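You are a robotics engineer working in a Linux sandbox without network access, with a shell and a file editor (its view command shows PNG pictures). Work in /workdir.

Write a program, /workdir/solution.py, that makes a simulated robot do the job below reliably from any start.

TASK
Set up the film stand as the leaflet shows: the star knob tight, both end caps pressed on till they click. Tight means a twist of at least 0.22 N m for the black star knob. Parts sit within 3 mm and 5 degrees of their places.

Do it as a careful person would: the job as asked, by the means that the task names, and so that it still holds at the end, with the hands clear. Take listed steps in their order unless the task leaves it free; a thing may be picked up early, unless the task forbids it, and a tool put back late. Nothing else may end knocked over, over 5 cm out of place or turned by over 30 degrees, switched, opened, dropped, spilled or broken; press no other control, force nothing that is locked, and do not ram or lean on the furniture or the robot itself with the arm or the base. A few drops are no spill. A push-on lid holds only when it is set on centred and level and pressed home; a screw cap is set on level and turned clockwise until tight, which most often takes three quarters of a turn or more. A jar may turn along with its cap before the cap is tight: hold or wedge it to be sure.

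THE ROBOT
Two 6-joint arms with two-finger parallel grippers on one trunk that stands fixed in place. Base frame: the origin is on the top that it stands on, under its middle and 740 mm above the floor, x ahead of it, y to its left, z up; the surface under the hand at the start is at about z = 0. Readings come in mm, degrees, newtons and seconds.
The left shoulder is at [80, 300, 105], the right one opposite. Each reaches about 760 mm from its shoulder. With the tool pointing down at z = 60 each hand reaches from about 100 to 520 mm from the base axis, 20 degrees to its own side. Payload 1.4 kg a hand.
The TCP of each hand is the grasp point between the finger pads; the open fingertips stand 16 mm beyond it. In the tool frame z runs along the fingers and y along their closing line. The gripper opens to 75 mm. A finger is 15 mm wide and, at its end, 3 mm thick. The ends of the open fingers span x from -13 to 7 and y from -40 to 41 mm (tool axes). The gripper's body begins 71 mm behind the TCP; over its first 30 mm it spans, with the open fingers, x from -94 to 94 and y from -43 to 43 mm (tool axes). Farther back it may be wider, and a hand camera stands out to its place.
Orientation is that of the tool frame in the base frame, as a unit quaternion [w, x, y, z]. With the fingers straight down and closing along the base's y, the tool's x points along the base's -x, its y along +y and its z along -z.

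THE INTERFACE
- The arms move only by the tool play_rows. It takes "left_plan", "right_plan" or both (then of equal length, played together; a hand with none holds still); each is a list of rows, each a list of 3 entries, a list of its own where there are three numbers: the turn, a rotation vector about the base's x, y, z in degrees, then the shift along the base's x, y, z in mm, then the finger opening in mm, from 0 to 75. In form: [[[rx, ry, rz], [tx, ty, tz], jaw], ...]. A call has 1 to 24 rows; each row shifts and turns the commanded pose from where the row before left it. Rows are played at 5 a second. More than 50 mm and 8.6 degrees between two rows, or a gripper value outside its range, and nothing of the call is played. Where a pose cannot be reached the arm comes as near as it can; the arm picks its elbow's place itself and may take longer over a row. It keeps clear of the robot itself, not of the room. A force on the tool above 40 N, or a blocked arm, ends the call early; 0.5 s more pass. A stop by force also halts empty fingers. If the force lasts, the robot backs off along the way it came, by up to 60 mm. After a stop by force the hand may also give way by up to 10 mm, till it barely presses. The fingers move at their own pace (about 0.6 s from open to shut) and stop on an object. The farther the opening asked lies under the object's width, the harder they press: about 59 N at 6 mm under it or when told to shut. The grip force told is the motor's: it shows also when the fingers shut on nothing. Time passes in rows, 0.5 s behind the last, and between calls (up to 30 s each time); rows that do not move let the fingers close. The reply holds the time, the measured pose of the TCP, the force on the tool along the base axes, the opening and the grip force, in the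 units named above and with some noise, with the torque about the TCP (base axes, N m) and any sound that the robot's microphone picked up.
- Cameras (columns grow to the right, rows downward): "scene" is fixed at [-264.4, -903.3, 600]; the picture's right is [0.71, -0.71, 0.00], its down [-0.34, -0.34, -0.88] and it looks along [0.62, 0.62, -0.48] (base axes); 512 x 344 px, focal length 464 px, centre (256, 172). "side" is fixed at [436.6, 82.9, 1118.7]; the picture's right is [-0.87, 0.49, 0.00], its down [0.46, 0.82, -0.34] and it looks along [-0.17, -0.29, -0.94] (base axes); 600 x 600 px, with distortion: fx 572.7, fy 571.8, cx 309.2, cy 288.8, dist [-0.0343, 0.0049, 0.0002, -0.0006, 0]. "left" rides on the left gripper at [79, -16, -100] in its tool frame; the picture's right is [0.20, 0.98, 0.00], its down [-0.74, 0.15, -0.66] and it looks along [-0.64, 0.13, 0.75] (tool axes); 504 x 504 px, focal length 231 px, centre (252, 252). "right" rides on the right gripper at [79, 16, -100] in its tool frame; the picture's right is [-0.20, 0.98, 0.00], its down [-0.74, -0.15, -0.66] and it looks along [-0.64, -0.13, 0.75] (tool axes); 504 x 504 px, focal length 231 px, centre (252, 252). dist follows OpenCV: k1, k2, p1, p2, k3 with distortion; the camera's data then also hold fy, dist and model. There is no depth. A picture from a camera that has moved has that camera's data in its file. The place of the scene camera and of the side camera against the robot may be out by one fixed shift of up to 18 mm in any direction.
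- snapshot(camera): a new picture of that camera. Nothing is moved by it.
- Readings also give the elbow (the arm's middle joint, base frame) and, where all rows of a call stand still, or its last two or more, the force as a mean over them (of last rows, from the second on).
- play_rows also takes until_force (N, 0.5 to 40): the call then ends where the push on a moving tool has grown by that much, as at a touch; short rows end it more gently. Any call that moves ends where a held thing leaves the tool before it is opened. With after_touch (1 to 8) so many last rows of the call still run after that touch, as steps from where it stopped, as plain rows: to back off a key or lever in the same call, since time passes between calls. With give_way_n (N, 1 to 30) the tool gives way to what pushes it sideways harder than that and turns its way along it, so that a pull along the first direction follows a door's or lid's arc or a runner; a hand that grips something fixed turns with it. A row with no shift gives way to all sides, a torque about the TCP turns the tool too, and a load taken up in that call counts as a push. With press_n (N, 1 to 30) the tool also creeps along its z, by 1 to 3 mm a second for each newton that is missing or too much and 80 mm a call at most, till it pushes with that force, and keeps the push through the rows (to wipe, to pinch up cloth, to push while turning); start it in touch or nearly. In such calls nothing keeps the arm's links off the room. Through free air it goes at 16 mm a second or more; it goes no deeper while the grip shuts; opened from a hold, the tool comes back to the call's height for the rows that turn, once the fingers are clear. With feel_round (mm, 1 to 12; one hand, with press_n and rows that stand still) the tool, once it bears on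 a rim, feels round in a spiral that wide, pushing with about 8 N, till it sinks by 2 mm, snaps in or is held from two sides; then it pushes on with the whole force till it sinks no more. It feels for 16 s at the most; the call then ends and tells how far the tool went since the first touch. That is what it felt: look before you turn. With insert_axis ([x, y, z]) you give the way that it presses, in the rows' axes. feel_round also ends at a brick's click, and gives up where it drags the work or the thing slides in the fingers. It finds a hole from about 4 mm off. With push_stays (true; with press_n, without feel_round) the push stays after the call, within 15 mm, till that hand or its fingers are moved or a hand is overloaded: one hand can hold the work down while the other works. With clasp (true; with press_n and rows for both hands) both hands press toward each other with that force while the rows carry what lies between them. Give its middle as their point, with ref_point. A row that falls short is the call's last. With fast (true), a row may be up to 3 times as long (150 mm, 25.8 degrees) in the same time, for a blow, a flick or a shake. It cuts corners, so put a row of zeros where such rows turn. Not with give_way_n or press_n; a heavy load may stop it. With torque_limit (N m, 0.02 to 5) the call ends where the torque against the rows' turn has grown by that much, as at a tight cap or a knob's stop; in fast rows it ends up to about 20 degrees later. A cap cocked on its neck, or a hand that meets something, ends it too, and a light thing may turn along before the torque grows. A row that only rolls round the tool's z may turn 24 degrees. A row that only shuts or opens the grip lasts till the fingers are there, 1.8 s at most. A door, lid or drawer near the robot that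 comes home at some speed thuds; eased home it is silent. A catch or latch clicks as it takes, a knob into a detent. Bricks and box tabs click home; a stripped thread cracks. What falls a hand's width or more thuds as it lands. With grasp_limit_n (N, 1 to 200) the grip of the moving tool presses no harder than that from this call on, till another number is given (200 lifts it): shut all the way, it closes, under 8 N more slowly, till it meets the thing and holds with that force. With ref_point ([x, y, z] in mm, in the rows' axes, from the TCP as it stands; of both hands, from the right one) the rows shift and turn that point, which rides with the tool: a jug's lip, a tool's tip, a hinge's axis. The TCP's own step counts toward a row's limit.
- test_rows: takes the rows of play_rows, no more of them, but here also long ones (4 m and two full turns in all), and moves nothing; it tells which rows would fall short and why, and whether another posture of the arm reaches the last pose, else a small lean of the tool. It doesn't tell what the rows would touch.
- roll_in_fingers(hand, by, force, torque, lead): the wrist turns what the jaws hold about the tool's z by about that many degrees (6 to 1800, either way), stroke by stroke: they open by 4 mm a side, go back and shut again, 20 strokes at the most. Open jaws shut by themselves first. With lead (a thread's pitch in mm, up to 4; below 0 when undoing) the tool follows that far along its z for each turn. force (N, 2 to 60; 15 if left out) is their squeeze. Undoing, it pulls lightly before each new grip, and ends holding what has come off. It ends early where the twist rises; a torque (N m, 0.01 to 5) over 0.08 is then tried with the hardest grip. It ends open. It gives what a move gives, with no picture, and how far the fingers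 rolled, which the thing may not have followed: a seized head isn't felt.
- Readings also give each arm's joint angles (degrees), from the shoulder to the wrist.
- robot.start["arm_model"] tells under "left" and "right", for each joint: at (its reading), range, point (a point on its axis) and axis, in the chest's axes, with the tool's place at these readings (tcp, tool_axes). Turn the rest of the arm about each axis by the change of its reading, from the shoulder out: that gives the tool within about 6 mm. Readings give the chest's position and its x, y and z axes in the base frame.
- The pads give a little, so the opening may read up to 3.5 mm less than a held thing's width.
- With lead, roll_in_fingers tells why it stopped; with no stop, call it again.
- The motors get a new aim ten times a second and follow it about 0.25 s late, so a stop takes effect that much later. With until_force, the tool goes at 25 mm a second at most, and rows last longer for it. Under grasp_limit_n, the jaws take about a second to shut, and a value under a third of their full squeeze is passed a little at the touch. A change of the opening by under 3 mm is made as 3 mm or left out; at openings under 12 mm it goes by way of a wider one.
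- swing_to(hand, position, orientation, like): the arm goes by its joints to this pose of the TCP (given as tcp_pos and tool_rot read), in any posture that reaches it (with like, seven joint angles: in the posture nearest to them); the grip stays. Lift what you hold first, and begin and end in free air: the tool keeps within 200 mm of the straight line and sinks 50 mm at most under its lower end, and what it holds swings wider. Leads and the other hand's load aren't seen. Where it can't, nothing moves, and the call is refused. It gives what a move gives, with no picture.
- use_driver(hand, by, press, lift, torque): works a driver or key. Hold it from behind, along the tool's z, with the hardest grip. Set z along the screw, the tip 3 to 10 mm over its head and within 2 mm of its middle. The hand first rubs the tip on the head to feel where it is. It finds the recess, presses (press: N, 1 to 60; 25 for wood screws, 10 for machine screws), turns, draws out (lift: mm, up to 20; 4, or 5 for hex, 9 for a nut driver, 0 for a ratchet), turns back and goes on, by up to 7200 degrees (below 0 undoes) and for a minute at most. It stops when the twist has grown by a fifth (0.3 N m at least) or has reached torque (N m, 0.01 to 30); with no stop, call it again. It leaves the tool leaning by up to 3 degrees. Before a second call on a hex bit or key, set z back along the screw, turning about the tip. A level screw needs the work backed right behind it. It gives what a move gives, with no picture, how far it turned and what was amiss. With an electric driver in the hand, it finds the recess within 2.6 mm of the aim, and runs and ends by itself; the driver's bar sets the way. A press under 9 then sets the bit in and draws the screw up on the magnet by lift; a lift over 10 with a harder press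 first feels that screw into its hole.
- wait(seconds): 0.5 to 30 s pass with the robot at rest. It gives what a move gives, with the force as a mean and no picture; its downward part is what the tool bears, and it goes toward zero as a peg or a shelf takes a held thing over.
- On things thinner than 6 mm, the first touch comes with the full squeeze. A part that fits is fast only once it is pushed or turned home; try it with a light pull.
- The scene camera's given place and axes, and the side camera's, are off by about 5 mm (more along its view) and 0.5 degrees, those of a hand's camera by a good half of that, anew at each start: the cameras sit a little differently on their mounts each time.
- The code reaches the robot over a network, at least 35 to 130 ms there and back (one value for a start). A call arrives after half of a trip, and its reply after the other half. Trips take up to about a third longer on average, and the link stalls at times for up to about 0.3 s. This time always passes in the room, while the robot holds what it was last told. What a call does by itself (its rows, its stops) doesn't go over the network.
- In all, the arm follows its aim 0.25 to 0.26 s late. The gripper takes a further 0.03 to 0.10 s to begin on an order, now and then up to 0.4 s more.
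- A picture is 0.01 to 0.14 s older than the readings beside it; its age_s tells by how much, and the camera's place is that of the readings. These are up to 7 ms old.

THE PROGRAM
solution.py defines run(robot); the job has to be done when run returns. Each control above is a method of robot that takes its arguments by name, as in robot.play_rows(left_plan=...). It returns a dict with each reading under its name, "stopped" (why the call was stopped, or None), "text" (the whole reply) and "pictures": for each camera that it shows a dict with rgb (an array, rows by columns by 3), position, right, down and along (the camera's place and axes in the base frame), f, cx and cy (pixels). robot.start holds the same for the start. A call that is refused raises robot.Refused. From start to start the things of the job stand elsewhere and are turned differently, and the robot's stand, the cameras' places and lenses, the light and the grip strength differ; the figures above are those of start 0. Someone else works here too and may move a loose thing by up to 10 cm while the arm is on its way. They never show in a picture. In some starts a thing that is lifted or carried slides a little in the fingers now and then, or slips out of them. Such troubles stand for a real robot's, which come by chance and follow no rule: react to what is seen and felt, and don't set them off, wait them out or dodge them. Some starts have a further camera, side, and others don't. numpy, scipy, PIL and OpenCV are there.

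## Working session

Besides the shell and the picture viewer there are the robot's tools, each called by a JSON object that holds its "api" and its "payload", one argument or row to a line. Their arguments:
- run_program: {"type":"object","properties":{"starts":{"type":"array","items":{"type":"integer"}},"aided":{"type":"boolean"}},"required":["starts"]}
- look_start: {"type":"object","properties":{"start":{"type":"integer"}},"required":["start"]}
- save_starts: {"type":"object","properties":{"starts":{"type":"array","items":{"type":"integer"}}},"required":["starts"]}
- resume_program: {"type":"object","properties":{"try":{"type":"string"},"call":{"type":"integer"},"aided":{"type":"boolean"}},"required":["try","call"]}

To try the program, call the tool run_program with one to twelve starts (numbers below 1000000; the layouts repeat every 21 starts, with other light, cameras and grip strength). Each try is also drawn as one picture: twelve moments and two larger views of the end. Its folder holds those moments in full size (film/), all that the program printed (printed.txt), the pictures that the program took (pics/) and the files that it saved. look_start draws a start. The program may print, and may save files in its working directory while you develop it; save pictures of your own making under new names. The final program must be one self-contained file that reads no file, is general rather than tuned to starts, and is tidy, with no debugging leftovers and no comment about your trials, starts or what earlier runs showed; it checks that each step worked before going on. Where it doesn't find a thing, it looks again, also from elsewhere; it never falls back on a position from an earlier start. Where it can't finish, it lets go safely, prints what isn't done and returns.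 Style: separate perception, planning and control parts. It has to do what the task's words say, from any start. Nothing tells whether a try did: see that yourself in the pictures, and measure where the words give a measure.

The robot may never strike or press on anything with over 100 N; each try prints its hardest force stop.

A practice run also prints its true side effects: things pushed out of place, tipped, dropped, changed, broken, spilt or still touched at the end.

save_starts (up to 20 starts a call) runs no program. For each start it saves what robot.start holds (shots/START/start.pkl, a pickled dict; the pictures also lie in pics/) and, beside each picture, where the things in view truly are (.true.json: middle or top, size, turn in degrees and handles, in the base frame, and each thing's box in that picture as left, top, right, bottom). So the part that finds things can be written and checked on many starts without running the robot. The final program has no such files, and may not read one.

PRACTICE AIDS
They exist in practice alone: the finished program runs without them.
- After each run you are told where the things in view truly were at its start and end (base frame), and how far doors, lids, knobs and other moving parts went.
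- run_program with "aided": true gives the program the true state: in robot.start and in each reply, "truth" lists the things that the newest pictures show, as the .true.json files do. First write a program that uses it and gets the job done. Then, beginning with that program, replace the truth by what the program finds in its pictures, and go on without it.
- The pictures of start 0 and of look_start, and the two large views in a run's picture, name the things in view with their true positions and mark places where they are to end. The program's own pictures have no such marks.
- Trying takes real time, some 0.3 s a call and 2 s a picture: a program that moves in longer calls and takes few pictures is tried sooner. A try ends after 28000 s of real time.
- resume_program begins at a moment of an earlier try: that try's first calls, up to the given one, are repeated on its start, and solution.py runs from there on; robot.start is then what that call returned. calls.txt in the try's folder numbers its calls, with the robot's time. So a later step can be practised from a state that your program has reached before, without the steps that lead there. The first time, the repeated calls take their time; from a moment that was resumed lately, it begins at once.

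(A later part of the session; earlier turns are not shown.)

{"api": "run_program", "payload": {
  "starts": [800,801,802,803,804,805,806,807,808,809,810,811]
}}

```text
start 800: the program ran to its end; ended at 765 s after 421 calls; force stops 0; side effects: none; picture: runs/068_start800/film.png
truly, at the start (base frame, mm): cork brake disc middle [432.0, 309.0, 5.0], turned -12.0 degrees; red core plug middle [381.0, 420.0, 15.0], turned 63.0 degrees; black film roll middle [669.0, 431.0, 30.0], turned -75.0 degrees; yellow core plug middle [286.0, 287.0, 15.0], turned -15.0 degrees; steel pressure ring middle [481.0, 558.0, 5.0], turned -4.0 degrees; white guide roller middle [123.0, -3.0, 38.0], turned -147.0 degrees; white guide roller middle [384.0, 134.0, 50.0], turned 15.0 degrees; tie bar middle [139.0, 118.0, 5.0], turned 74.0 degrees; black star knob middle [52.0, -89.0, 12.0], turned 53.0 degrees; green end cap middle [356.0, -150.0, 8.0], turned -95.0 degrees; green end cap middle [289.0, -156.0, 8.0], turned -44.0 degrees; roller holder middle [237.0, -74.0, 20.0], turned -135.0 degrees; leaflet middle [560.0, 0.0, 133.0], turned -130.0 degrees
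truly, at the end (base frame, mm): cork brake disc middle [402.0, 163.0, 17.0], turned -33.0 degrees; red core plug middle [402.0, 163.0, 37.0], turned 69.0 degrees; black film roll middle [403.0, 163.0, 62.0], turned -93.0 degrees; yellow core plug middle [403.0, 163.0, 87.0], turned -31.0 degrees; steel pressure ring middle [402.0, 163.0, 107.0], turned -55.0 degrees; white guide roller middle [325.0, 57.0, 50.0], turned -101.0 degrees; white guide roller middle [329.0, 116.0, 50.0], turned 76.0 degrees; tie bar middle [328.0, 87.0, 92.0], turned 87.0 degrees; black star knob middle [403.0, 163.0, 124.0], turned 75.0 degrees; green end cap middle [325.0, 57.0, 106.0], turned 158.0 degrees; green end cap middle [329.0, 117.0, 106.0], turned -20.0 degrees; roller holder middle [237.0, -74.0, 20.0], turned -135.0 degrees
Setback: the black film roll can't be taken as planned.
Setback: the black film roll has slid in the fingers.

start 801: the program ran to its end; ended at 832 s after 422 calls; force stops 0; side effects: none; picture: runs/068_start801/film.png
truly, at the start (base frame, mm): cork brake disc middle [46.0, -122.0, 5.0], turned 5.0 degrees; red core plug middle [238.0, 57.0, 15.0], turned -141.0 degrees; black film roll middle [171.0, 213.0, 30.0], turned 15.0 degrees; yellow core plug middle [201.0, -162.0, 15.0], turned 139.0 degrees; steel pressure ring middle [166.0, 80.0, 5.0], turned -56.0 degrees; white guide roller middle [658.0, -413.0, 38.0], turned -166.0 degrees; white guide roller middle [467.0, -259.0, 38.0], turned 89.0 degrees; tie bar middle [456.0, -406.0, 5.0], turned 84.0 degrees; black star knob middle [644.0, -317.0, 12.0], turned -143.0 degrees; green end cap middle [334.0, -319.0, 8.0], turned -165.0 degrees; green end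 cap middle [292.0, -298.0, 8.0], turned 89.0 degrees; roller holder middle [537.0, -261.0, 20.0], turned -38.0 degrees; leaflet middle [580.0, -3.0, 133.0], turned -37.0 degrees
truly, at the end (base frame, mm): cork brake disc middle [333.0, -92.0, 17.0], turned -82.0 degrees; red core plug middle [332.0, -91.0, 37.0], turned -148.0 degrees; black film roll middle [333.0, -92.0, 62.0], turned -84.0 degrees; yellow core plug middle [333.0, -92.0, 87.0], turned 167.0 degrees; steel pressure ring middle [333.0, -92.0, 107.0], turned -136.0 degrees; white guide roller middle [438.0, -170.0, 50.0], turned -143.0 degrees; white guide roller middle [378.0, -166.0, 50.0], turned 79.0 degrees; tie bar middle [408.0, -168.0, 92.0], turned 177.0 degrees; black star knob middle [332.0, -92.0, 124.0], turned -148.0 degrees; green end cap middle [438.0, -170.0, 106.0], turned -150.0 degrees; green end cap middle [378.0, -166.0, 106.0], turned 116.0 degrees
Setback: the cork brake disc is not where it was.
Setback: the steel pressure ring slipped out of the fingers.
Setback: the black star knob can't be taken as planned.

start 802: the program ran to its end; ended at 984 s after 478 calls; force stops 0; side effects: none; picture: runs/068_start802/film.png
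truly, at the start (base frame, mm): cork brake disc middle [286.0, 267.0, 5.0], turned -158.0 degrees; red core plug middle [525.0, 181.0, 15.0], turned 150.0 degrees; black film roll middle [440.0, 275.0, 30.0], turned 46.0 degrees; yellow core plug middle [548.0, 334.0, 15.0], turned 8.0 degrees; steel pressure ring middle [413.0, 19.0, 5.0], turned 157.0 degrees; white guide roller middle [387.0, -10.0, 38.0], turned 91.0 degrees; white guide roller middle [234.0, -18.0, 38.0], turned 117.0 degrees; tie bar middle [218.0, 181.0, 5.0], turned -92.0 degrees; black star knob middle [118.0, -61.0, 12.0], turned -176.0 degrees; green end cap middle [153.0, 130.0, 8.0], turned 105.0 degrees; green end cap middle [272.0, -163.0, 8.0], turned -83.0 degrees; roller holder middle [202.0, -110.0, 20.0], turned -135.0 degrees; leaflet middle [556.0, -75.0, 133.0], turned -143.0 degrees
truly, at the end (base frame, mm): cork brake disc middle [368.0, 127.0, 17.0], turned -142.0 degrees; red core plug middle [368.0, 128.0, 37.0], turned 131.0 degrees; black film roll middle [367.0, 128.0, 62.0], turned 15.0 degrees; yellow core plug middle [367.0, 128.0, 87.0], turned -35.0 degrees; steel pressure ring middle [367.0, 128.0, 107.0], turned -123.0 degrees; white guide roller middle [290.0, 21.0, 50.0], turned 96.0 degrees; white guide roller middle [293.0, 82.0, 50.0], turned 144.0 degrees; tie bar middle [292.0, 50.0, 92.0], turned -93.0 degrees; black star knob middle [368.0, 127.0, 124.0], turned 91.0 degrees; green end cap middle [293.0, 81.0, 106.0], turned 103.0 degrees; green end cap middle [290.0, 21.0, 106.0], turned -88.0 degrees; roller holder middle [202.0, -110.0, 20.0], turned -135.0 degrees; leaflet middle [556.0, -75.0, 133.0], turned -143.0 degrees
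Setback: the cork brake disc is not where it was.
Setback: the black star knob slipped out of the fingers.
Setback: the black star knob is not where it was.

start 803: the program ran to its end; ended at 771 s after 409 calls; force stops 0; side effects: none; picture: runs/068_start803/film.png
truly, at the start (base frame, mm): cork brake disc middle [468.0, 545.0, 5.0], turned 72.0 degrees; red core plug middle [351.0, 404.0, 15.0], turned -163.0 degrees; black film roll middle [628.0, 198.0, 30.0], turned 57.0 degrees; yellow core plug middle [545.0, 239.0, 15.0], turned -125.0 degrees; steel pressure ring middle [530.0, 378.0, 5.0], turned -134.0 degrees; white guide roller middle [390.0, 258.0, 50.0], turned 56.0 degrees; white guide roller middle [124.0, -74.0, 38.0], turned 151.0 degrees; tie bar middle [241.0, 322.0, 5.0], turned 52.0 degrees; black star knob middle [157.0, 73.0, 12.0], turned -25.0 degrees; green end cap middle [322.0, 312.0, 8.0], turned -131.0 degrees; green end cap middle [220.0, 90.0, 8.0], turned 166.0 degrees; leaflet middle [435.0, -23.0, 133.0], turned -133.0 degrees; roller holder middle [237.0, -4.0, 20.0], turned -135.0 degrees
truly, at the end (base frame, mm): cork brake disc middle [403.0, 233.0, 17.0], turned 25.0 degrees; red core plug middle [402.0, 233.0, 37.0], turned 173.0 degrees; black film roll middle [403.0, 234.0, 62.0], turned 153.0 degrees; yellow core plug middle [403.0, 234.0, 87.0], turned -118.0 degrees; steel pressure ring middle [403.0, 234.0, 107.0], turned -164.0 degrees; white guide roller middle [325.0, 127.0, 50.0], turned 74.0 degrees; white guide roller middle [329.0, 187.0, 50.0], turned -163.0 degrees; tie bar middle [326.0, 157.0, 92.0], turned -94.0 degrees; black star knob middle [403.0, 233.0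, 124.0], turned 33.0 degrees; green end cap middle [325.0, 127.0, 106.0], turned 179.0 degrees; green end cap middle [329.0, 187.0, 106.0], turned -159.0 degrees; leaflet middle [435.0, -23.0, 133.0], turned -133.0 degrees; roller holder middle [237.0, -4.0, 20.0], turned -135.0 degrees
Setback: the yellow core plug is not where it was.

start 804: the program ran to its end; ended at 884 s after 434 calls; force stops 0; side effects: none; picture: runs/068_start804/film.png
truly, at the start (base frame, mm): cork brake disc middle [486.0, -20.0, 5.0], turned -46.0 degrees; red core plug middle [301.0, 41.0, 15.0], turned -20.0 degrees; black film roll middle [461.0, -267.0, 30.0], turned -61.0 degrees; yellow core plug middle [249.0, -268.0, 15.0], turned -162.0 degrees; steel pressure ring middle [325.0, 150.0, 5.0], turned 171.0 degrees; white guide roller middle [429.0, -571.0, 38.0], turned -52.0 degrees; white guide roller middle [233.0, -487.0, 38.0], turned 95.0 degrees; tie bar middle [283.0, -412.0, 5.0], turned 108.0 degrees; black star knob middle [310.0, -661.0, 12.0], turned 87.0 degrees; green end cap middle [182.0, -303.0, 8.0], turned 134.0 degrees; green end cap middle [148.0, -496.0, 8.0], turned 47.0 degrees; roller holder middle [420.0, -485.0, 20.0], turned -90.0 degrees; leaflet middle [633.0, -295.0, 133.0], turned -87.0 degrees
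truly, at the end (base frame, mm): cork brake disc middle [370.0, -200.0, 17.0], turned -52.0 degrees; red core plug middle [371.0, -200.0, 37.0], turned -45.0 degrees; black film roll middle [371.0, -201.0, 62.0], turned 21.0 degrees; yellow core plug middle [370.0, -201.0, 87.0], turned 141.0 degrees; steel pressure ring middle [370.0, -200.0, 107.0], turned 137.0 degrees; white guide roller middle [391.0, -330.0, 50.0], turned -19.0 degrees; white guide roller middle [350.0, -284.0, 50.0], turned 154.0 degrees; tie bar middle [370.0, -308.0, 92.0], turned 131.0 degrees; black star knob middle [370.0, -200.0, 124.0], turned 109.0 degrees; green end cap middle [390.0, -330.0, 106.0], turned 178.0 degrees; green end cap middle [350.0, -285.0, 106.0], turned 124.0 degrees; roller holder middle [420.0, -485.0, 20.0], turned -90.0 degrees

start 805: the program ran to its end; ended at 750 s after 419 calls; force stops 0; side effects: none; picture: runs/068_start805/film.png
truly, at the start (base frame, mm): cork brake disc middle [154.0, 244.0, 5.0], turned 149.0 degrees; red core plug middle [567.0, 380.0, 15.0], turned 168.0 degrees; black film roll middle [236.0, 386.0, 30.0], turned 152.0 degrees; yellow core plug middle [348.0, 461.0, 15.0], turned -113.0 degrees; steel pressure ring middle [515.0, 200.0, 5.0], turned -170.0 degrees; white guide roller middle [139.0, -53.0, 38.0], turned -176.0 degrees; white guide roller middle [134.0, 37.0, 38.0], turned 150.0 degrees; tie bar middle [159.0, 125.0, 5.0], turned 128.0 degrees; black star knob middle [206.0, -175.0, 12.0], turned 138.0 degrees; green end cap middle [305.0, 323.0, 8.0], turned 86.0 degrees; green end cap middle [263.0, 241.0, 8.0], turned 103.0 degrees; leaflet middle [503.0, -37.0, 133.0], turned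 -130.0 degrees; roller holder middle [237.0, -4.0, 20.0], turned -135.0 degrees
truly, at the end (base frame, mm): cork brake disc middle [402.0, 233.0, 17.0], turned -138.0 degrees; red core plug middle [403.0, 233.0, 37.0], turned 162.0 degrees; black film roll middle [403.0, 233.0, 62.0], turned 106.0 degrees; yellow core plug middle [403.0, 233.0, 87.0], turned -144.0 degrees; steel pressure ring middle [403.0, 233.0, 107.0], turned 145.0 degrees; white guide roller middle [329.0, 187.0, 50.0], turned -133.0 degrees; white guide roller middle [325.0, 128.0, 50.0], turned -169.0 degrees; tie bar middle [327.0, 157.0, 92.0], turned 86.0 degrees; black star knob middle [403.0, 233.0, 124.0], turned 133.0 degrees; green end cap middle [329.0, 187.0, 106.0], turned 61.0 degrees; green end cap middle [325.0, 127.0, 106.0], turned 25.0 degrees; roller holder middle [237.0, -4.0, 20.0], turned -135.0 degrees; leaflet middle [503.0, -37.0, 133.0], turned -130.0 degrees
Setback: the steel pressure ring slipped out of the fingers.

start 806: the program ran to its end; ended at 873 s after 513 calls; force stops 0; side effects: none; picture: runs/068_start806/film.png
truly, at the start (base frame, mm): cork brake disc middle [497.0, 212.0, 5.0], turned -64.0 degrees; red core plug middle [551.0, 451.0, 15.0], turned -34.0 degrees; black film roll middle [269.0, 306.0, 30.0], turned 176.0 degrees; yellow core plug middle [469.0, 383.0, 15.0], turned -2.0 degrees; steel pressure ring middle [711.0, 321.0, 5.0], turned -166.0 degrees; white guide roller middle [264.0, -35.0, 38.0], turned -113.0 degrees; white guide roller middle [157.0, 218.0, 38.0], turned -58.0 degrees; tie bar middle [68.0, 141.0, 5.0], turned 152.0 degrees; black star knob middle [-2.0, -165.0, 12.0],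 turned 23.0 degrees; green end cap middle [222.0, 202.0, 8.0], turned -63.0 degrees; green end cap middle [120.0, 25.0, 8.0], turned -82.0 degrees; roller holder middle [166.0, -74.0, 20.0], turned -135.0 degrees; leaflet middle [488.0, -42.0, 133.0], turned -142.0 degrees
truly, at the end (base frame, mm): cork brake disc middle [333.0, 162.0, 17.0], turned -87.0 degrees; red core plug middle [332.0, 163.0, 37.0], turned -84.0 degrees; black film roll middle [332.0, 163.0, 62.0], turned 126.0 degrees; yellow core plug middle [332.0, 162.0, 87.0], turned -48.0 degrees; steel pressure ring middle [332.0, 163.0, 107.0], turned 160.0 degrees; white guide roller middle [258.0, 116.0, 50.0], turned -87.0 degrees; white guide roller middle [255.0, 56.0, 50.0], turned -112.0 degrees; tie bar middle [256.0, 86.0, 92.0], turned 86.0 degrees; black star knob middle [332.0, 163.0, 124.0], turned 0.0 degrees; green end cap middle [255.0, 57.0, 106.0], turned -141.0 degrees; green end cap middle [258.0, 117.0, 106.0], turned -58.0 degrees; roller holder middle [166.0, -74.0, 20.0], turned -135.0 degrees; leaflet middle [488.0, -42.0, 133.0], turned -142.0 degrees

start 807: the program ran to its end; ended at 798 s after 468 calls; force stops 0; side effects: none; picture: runs/068_start807/film.png
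truly, at the start (base frame, mm): cork brake disc middle [307.0, 352.0, 5.0], turned -75.0 degrees; red core plug middle [533.0, 378.0, 15.0], turned 163.0 degrees; black film roll middle [189.0, 223.0, 30.0], turned -35.0 degrees; yellow core plug middle [653.0, 429.0, 15.0], turned 151.0 degrees; steel pressure ring middle [388.0, 308.0, 5.0], turned 59.0 degrees; white guide roller middle [221.0, 81.0, 38.0], turned -36.0 degrees; white guide roller middle [61.0, 171.0, 48.0], turned 85.0 degrees; tie bar middle [30.0, 143.0, 5.0], turned -135.0 degrees; black star knob middle [84.0, -78.0, 12.0], turned 113.0 degrees; green end cap middle [178.0, 34.0, 8.0], turned -158.0 degrees; green end cap middle [238.0, -130.0, 8.0], turned 179.0 degrees; roller holder middle [202.0, -39.0, 20.0], turned -135.0 degrees; leaflet middle [527.0, -28.0, 133.0], turned -134.0 degrees
truly, at the end (base frame, mm): cork brake disc middle [367.0, 198.0, 17.0], turned -106.0 degrees; red core plug middle [367.0, 198.0, 37.0], turned 135.0 degrees; black film roll middle [367.0, 198.0, 62.0], turned -68.0 degrees; yellow core plug middle [367.0, 199.0, 87.0], turned 180.0 degrees; steel pressure ring middle [367.0, 198.0, 107.0], turned 8.0 degrees; white guide roller middle [293.0, 152.0, 50.0], turned 0.0 degrees; white guide roller middle [290.0, 92.0, 50.0], turned 112.0 degrees; tie bar middle [291.0, 122.0, 92.0], turned -93.0 degrees; black star knob middle [368.0, 198.0, 124.0], turned -107.0 degrees; green end cap middle [293.0, 152.0, 106.0], turned -140.0 degrees; green end cap middle [290.0, 92.0, 106.0], turned -168.0 degrees; roller holder middle [202.0, -39.0, 20.0], turned -135.0 degrees; leaflet middle [527.0, -28.0, 133.0], turned -134.0 degrees

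start 808: the program ran to its end; ended at 836 s after 422 calls; force stops 0; side effects: none; picture: runs/068_start808/film.png
truly, at the start (base frame, mm): cork brake disc middle [234.0, -355.0, 5.0], turned -84.0 degrees; red core plug middle [106.0, 68.0, 15.0], turned -79.0 degrees; black film roll middle [279.0, -7.0, 30.0], turned 137.0 degrees; yellow core plug middle [82.0, -82.0, 15.0], turned 162.0 degrees; steel pressure ring middle [371.0, 68.0, 5.0], turned 123.0 degrees; white guide roller middle [257.0, -227.0, 11.0], turned -45.0 degrees; white guide roller middle [639.0, -408.0, 38.0], turned 73.0 degrees; tie bar middle [460.0, -433.0, 5.0], turned -159.0 degrees; black star knob middle [531.0, -468.0, 12.0], turned -38.0 degrees; green end cap middle [386.0, -406.0, 8.0], turned -13.0 degrees; green end cap middle [527.0, -376.0, 8.0], turned 124.0 degrees; roller holder middle [569.0, -329.0, 20.0], turned -45.0 degrees; leaflet middle [616.0, -106.0, 133.0], turned -41.0 degrees
truly, at the end (base frame, mm): cork brake disc middle [332.0, -163.0, 17.0], turned -11.0 degrees; red core plug middle [333.0, -162.0, 37.0], turned -136.0 degrees; black film roll middle [332.0, -162.0, 62.0], turned 110.0 degrees; yellow core plug middle [332.0, -162.0, 87.0], turned -180.0 degrees; steel pressure ring middle [332.0, -162.0, 107.0], turned 100.0 degrees; white guide roller middle [439.0, -241.0, 50.0], turned -129.0 degrees; white guide roller middle [378.0, -237.0, 50.0], turned 105.0 degrees; tie bar middle [408.0, -239.0, 92.0], turned 177.0 degrees; black star knob middle [332.0, -163.0, 124.0], turned 39.0 degrees; green end cap middle [378.0, -237.0, 106.0], turned 18.0 degrees; green end cap middle [438.0, -240.0, 106.0],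 turned 85.0 degrees; roller holder middle [569.0, -329.0, 20.0], turned -45.0 degrees

start 809: the program ran to its end; ended at 664 s after 368 calls; force stops 0; side effects: none; picture: runs/068_start809/film.png
truly, at the start (base frame, mm): cork brake disc middle [318.0, 544.0, 5.0], turned 53.0 degrees; red core plug middle [196.0, 286.0, 15.0], turned -39.0 degrees; black film roll middle [488.0, 206.0, 30.0], turned 71.0 degrees; yellow core plug middle [505.0, 428.0, 15.0], turned -92.0 degrees; steel pressure ring middle [478.0, 355.0, 5.0], turned -102.0 degrees; white guide roller middle [368.0, 84.0, 38.0], turned -19.0 degrees; white guide roller middle [204.0, 89.0, 38.0], turned -64.0 degrees; tie bar middle [189.0, 110.0, 5.0], turned 21.0 degrees; black star knob middle [454.0, -112.0, 12.0], turned -44.0 degrees; green end cap middle [297.0, 292.0, 8.0], turned -57.0 degrees; green end cap middle [337.0, -107.0, 8.0], turned 31.0 degrees; leaflet middle [658.0, 209.0, 133.0], turned -91.0 degrees; roller holder middle [420.0, 15.0, 20.0], turned -90.0 degrees
truly, at the end (base frame, mm): cork brake disc middle [370.0, 300.0, 17.0], turned 3.0 degrees; red core plug middle [370.0, 300.0, 37.0], turned -79.0 degrees; black film roll middle [369.0, 299.0, 62.0], turned 80.0 degrees; yellow core plug middle [370.0, 299.0, 87.0], turned -111.0 degrees; steel pressure ring middle [370.0, 300.0, 107.0], turned -82.0 degrees; white guide roller middle [351.0, 215.0, 50.0], turned -32.0 degrees; white guide roller middle [390.0, 169.0, 50.0], turned -27.0 degrees; tie bar middle [370.0, 193.0, 92.0], turned -48.0 degrees; black star knob middle [370.0, 300.0, 124.0], turned -40.0 degrees; green end cap middle [390.0, 170.0, 106.0],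 turned -92.0 degrees; green end cap middle [350.0, 215.0, 106.0], turned 68.0 degrees; roller holder middle [420.0, 15.0, 20.0], turned -90.0 degrees

start 810: the program ran to its end; ended at 725 s after 389 calls; force stops 0; side effects: none; picture: runs/068_start810/film.png
truly, at the start (base frame, mm): cork brake disc middle [496.0, 259.0, 5.0], turned 18.0 degrees; red core plug middle [304.0, 263.0, 15.0], turned 29.0 degrees; black film roll middle [516.0, 453.0, 30.0], turned 21.0 degrees; yellow core plug middle [520.0, 126.0, 15.0], turned 78.0 degrees; steel pressure ring middle [365.0, 400.0, 5.0], turned -62.0 degrees; white guide roller middle [237.0, -84.0, 50.0], turned 148.0 degrees; white guide roller middle [387.0, 39.0, 38.0], turned 32.0 degrees; tie bar middle [181.0, 239.0, 5.0], turned -159.0 degrees; black star knob middle [347.0, -225.0, 12.0], turned -49.0 degrees; green end cap middle [217.0, 51.0, 8.0], turned 42.0 degrees; green end cap middle [137.0, 33.0, 8.0], turned -146.0 degrees; roller holder middle [216.0, -72.0, 20.0], turned -136.0 degrees; leaflet middle [585.0, -51.0, 133.0], turned -134.0 degrees
truly, at the end (base frame, mm): cork brake disc middle [402.0, 163.0, 17.0], turned 4.0 degrees; red core plug middle [403.0, 163.0, 37.0], turned 19.0 degrees; black film roll middle [403.0, 164.0, 62.0], turned -15.0 degrees; yellow core plug middle [403.0, 163.0, 87.0], turned 49.0 degrees; steel pressure ring middle [404.0, 163.0, 107.0], turned -98.0 degrees; white guide roller middle [325.0, 57.0, 50.0], turned 155.0 degrees; white guide roller middle [329.0, 117.0, 50.0], turned 39.0 degrees; tie bar middle [327.0, 87.0, 92.0], turned 87.0 degrees; black star knob middle [403.0, 163.0, 124.0], turned -47.0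 degrees; green end cap middle [329.0, 117.0, 106.0], turned 67.0 degrees; green end cap middle [325.0, 57.0, 106.0], turned -120.0 degrees; roller holder middle [216.0, -72.0, 20.0], turned -136.0 degrees

start 811: the program ran to its end; ended at 839 s after 481 calls; force stops 0; side effects: none; picture: runs/068_start811/film.png
truly, at the start (base frame, mm): cork brake disc middle [227.0, 266.0, 5.0], turned 145.0 degrees; red core plug middle [330.0, 409.0, 15.0], turned -174.0 degrees; black film roll middle [352.0, 547.0, 30.0], turned 76.0 degrees; yellow core plug middle [234.0, 474.0, 15.0], turned 76.0 degrees; steel pressure ring middle [454.0, 564.0, 5.0], turned -147.0 degrees; white guide roller middle [350.0, -160.0, 38.0], turned 111.0 degrees; white guide roller middle [363.0, 10.0, 11.0], turned 109.0 degrees; tie bar middle [480.0, -89.0, 5.0], turned -9.0 degrees; black star knob middle [221.0, 141.0, 12.0], turned -62.0 degrees; green end cap middle [281.0, 141.0, 8.0], turned 96.0 degrees; green end cap middle [326.0, -43.0, 8.0], turned -72.0 degrees; roller holder middle [427.0, 33.0, 20.0], turned -72.0 degrees
truly, at the end (base frame, mm): cork brake disc middle [370.0, 300.0, 17.0], turned 122.0 degrees; red core plug middle [369.0, 300.0, 37.0], turned 133.0 degrees; black film roll middle [369.0, 300.0, 62.0], turned 31.0 degrees; yellow core plug middle [369.0, 300.0, 87.0], turned 3.0 degrees; steel pressure ring middle [369.0, 299.0, 107.0], turned 175.0 degrees; white guide roller middle [350.0, 215.0, 50.0], turned 150.0 degrees; white guide roller middle [390.0, 169.0, 50.0], turned -122.0 degrees; tie bar middle [370.0, 193.0, 92.0], turned 132.0 degrees; black star knob middle [370.0, 300.0, 124.0], turned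 29.0 degrees; green end cap middle [390.0, 170.0, 106.0], turned 97.0 degrees; green end cap middle [350.0, 215.0, 106.0], turned -38.0 degrees; leaflet middle [605.0, 282.0, 133.0], turned -94.0 degrees; roller holder middle [427.0, 33.0, 20.0], turned -72.0 degrees
Setback: the yellow core plug is not where it was.
```

```bash
cd /workdir && cmp solution.py final_v3.py && echo same && wc -l solution.py && python3 -m py_compile solution.py && echo compiles && grep -nE "open\(|pickle|np\.load|imread|imwrite|truth|os\.environ" solution.py; ls -t | head -20
```

```text
same
2374 solution.py
compiles
__pycache__
runs
sol.py
src_v7
solution.py
final_v3.py
e88.py
t86.py
hooks.py
e87.py
t85.py
e86.py
t83.py
t84.py
e85.py
x6.py
e84.py
t82.py
e83.py
```

```bash
cd /workdir && sed -n 1,60p solution.py && grep -nEi "start [0-9]|trial|earlier run|debug|TODO" solution.py | head
```

```text
"""Sets up the film stand as its leaflet shows.

Units are millimetres, degrees, newtons and seconds; a pose is a 4 x 4 matrix.
The file has six parts: geometry, models, perception, planning, control and the task.
"""
import itertools
from contextlib import contextmanager
from dataclasses import dataclass, field, replace
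from functools import lru_cache, partial

import cv2
import numpy as np
from scipy import ndimage
from scipy.cluster.vq import kmeans, vq
from scipy.linalg import block_diag
from scipy.spatial import ConvexHull
from scipy.spatial.transform import Rotation


# ======================================================================================
# Geometry and the arms' kinematics
# ======================================================================================

UP = np.array([0.0, 0.0, 1.0])


def vec(*values):
    return np.array(values, float)


def norm(v):
    return np.linalg.norm(v, axis=-1)


def wrap(angle, period=360.0):
    return (angle + period / 2) % period - period / 2


def heading(v):
    return np.degrees(np.arctan2(v[1], v[0]))


def direction(yaw):
    return vec(np.cos(np.radians(yaw)), np.sin(np.radians(yaw)), 0)


def angle_between(a, b):
    return np.degrees(np.arccos(np.clip(a @ b / (norm(a) * norm(b)), -1, 1)))


def shift(x, y=None, z=None):
    pose = np.eye(4)
    pose[:3, 3] = x if y is None else (x, y, z)
    return pose


def turn(axis, angle):
    """A rotation about the x (0), y (1) or z (2) axis; many at once for many angles."""
    a = np.radians(angle)
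    pose = np.zeros(np.shape(a) + (4, 4))
709:        trials = random.standard_normal((900 if wander > 5 else 300, 6)) @ np.linalg.cholesky(scatter).T * 1.4
710:        trials[0] = 0
711:        scores = outline.scores(view, trials, colour, np.clip(wander / 4, 0.7, 3))
712:        scores -= 0.006 * np.einsum("si,ij,sj->s", trials + step, weights, trials + step)
713:        best = trials[np.argsort(-scores)[:12]]
929:        trial = Thing(CAP, cap.pose if open_end_near else cap.reversed)
930:        cov = trial.play(2, 1, 6) + self.calibration.doubt(picture, trial.pose)[1]
931:        fit = fit_pose(view, CAP.shape, CAP.colour, trial.pose, cov)
```

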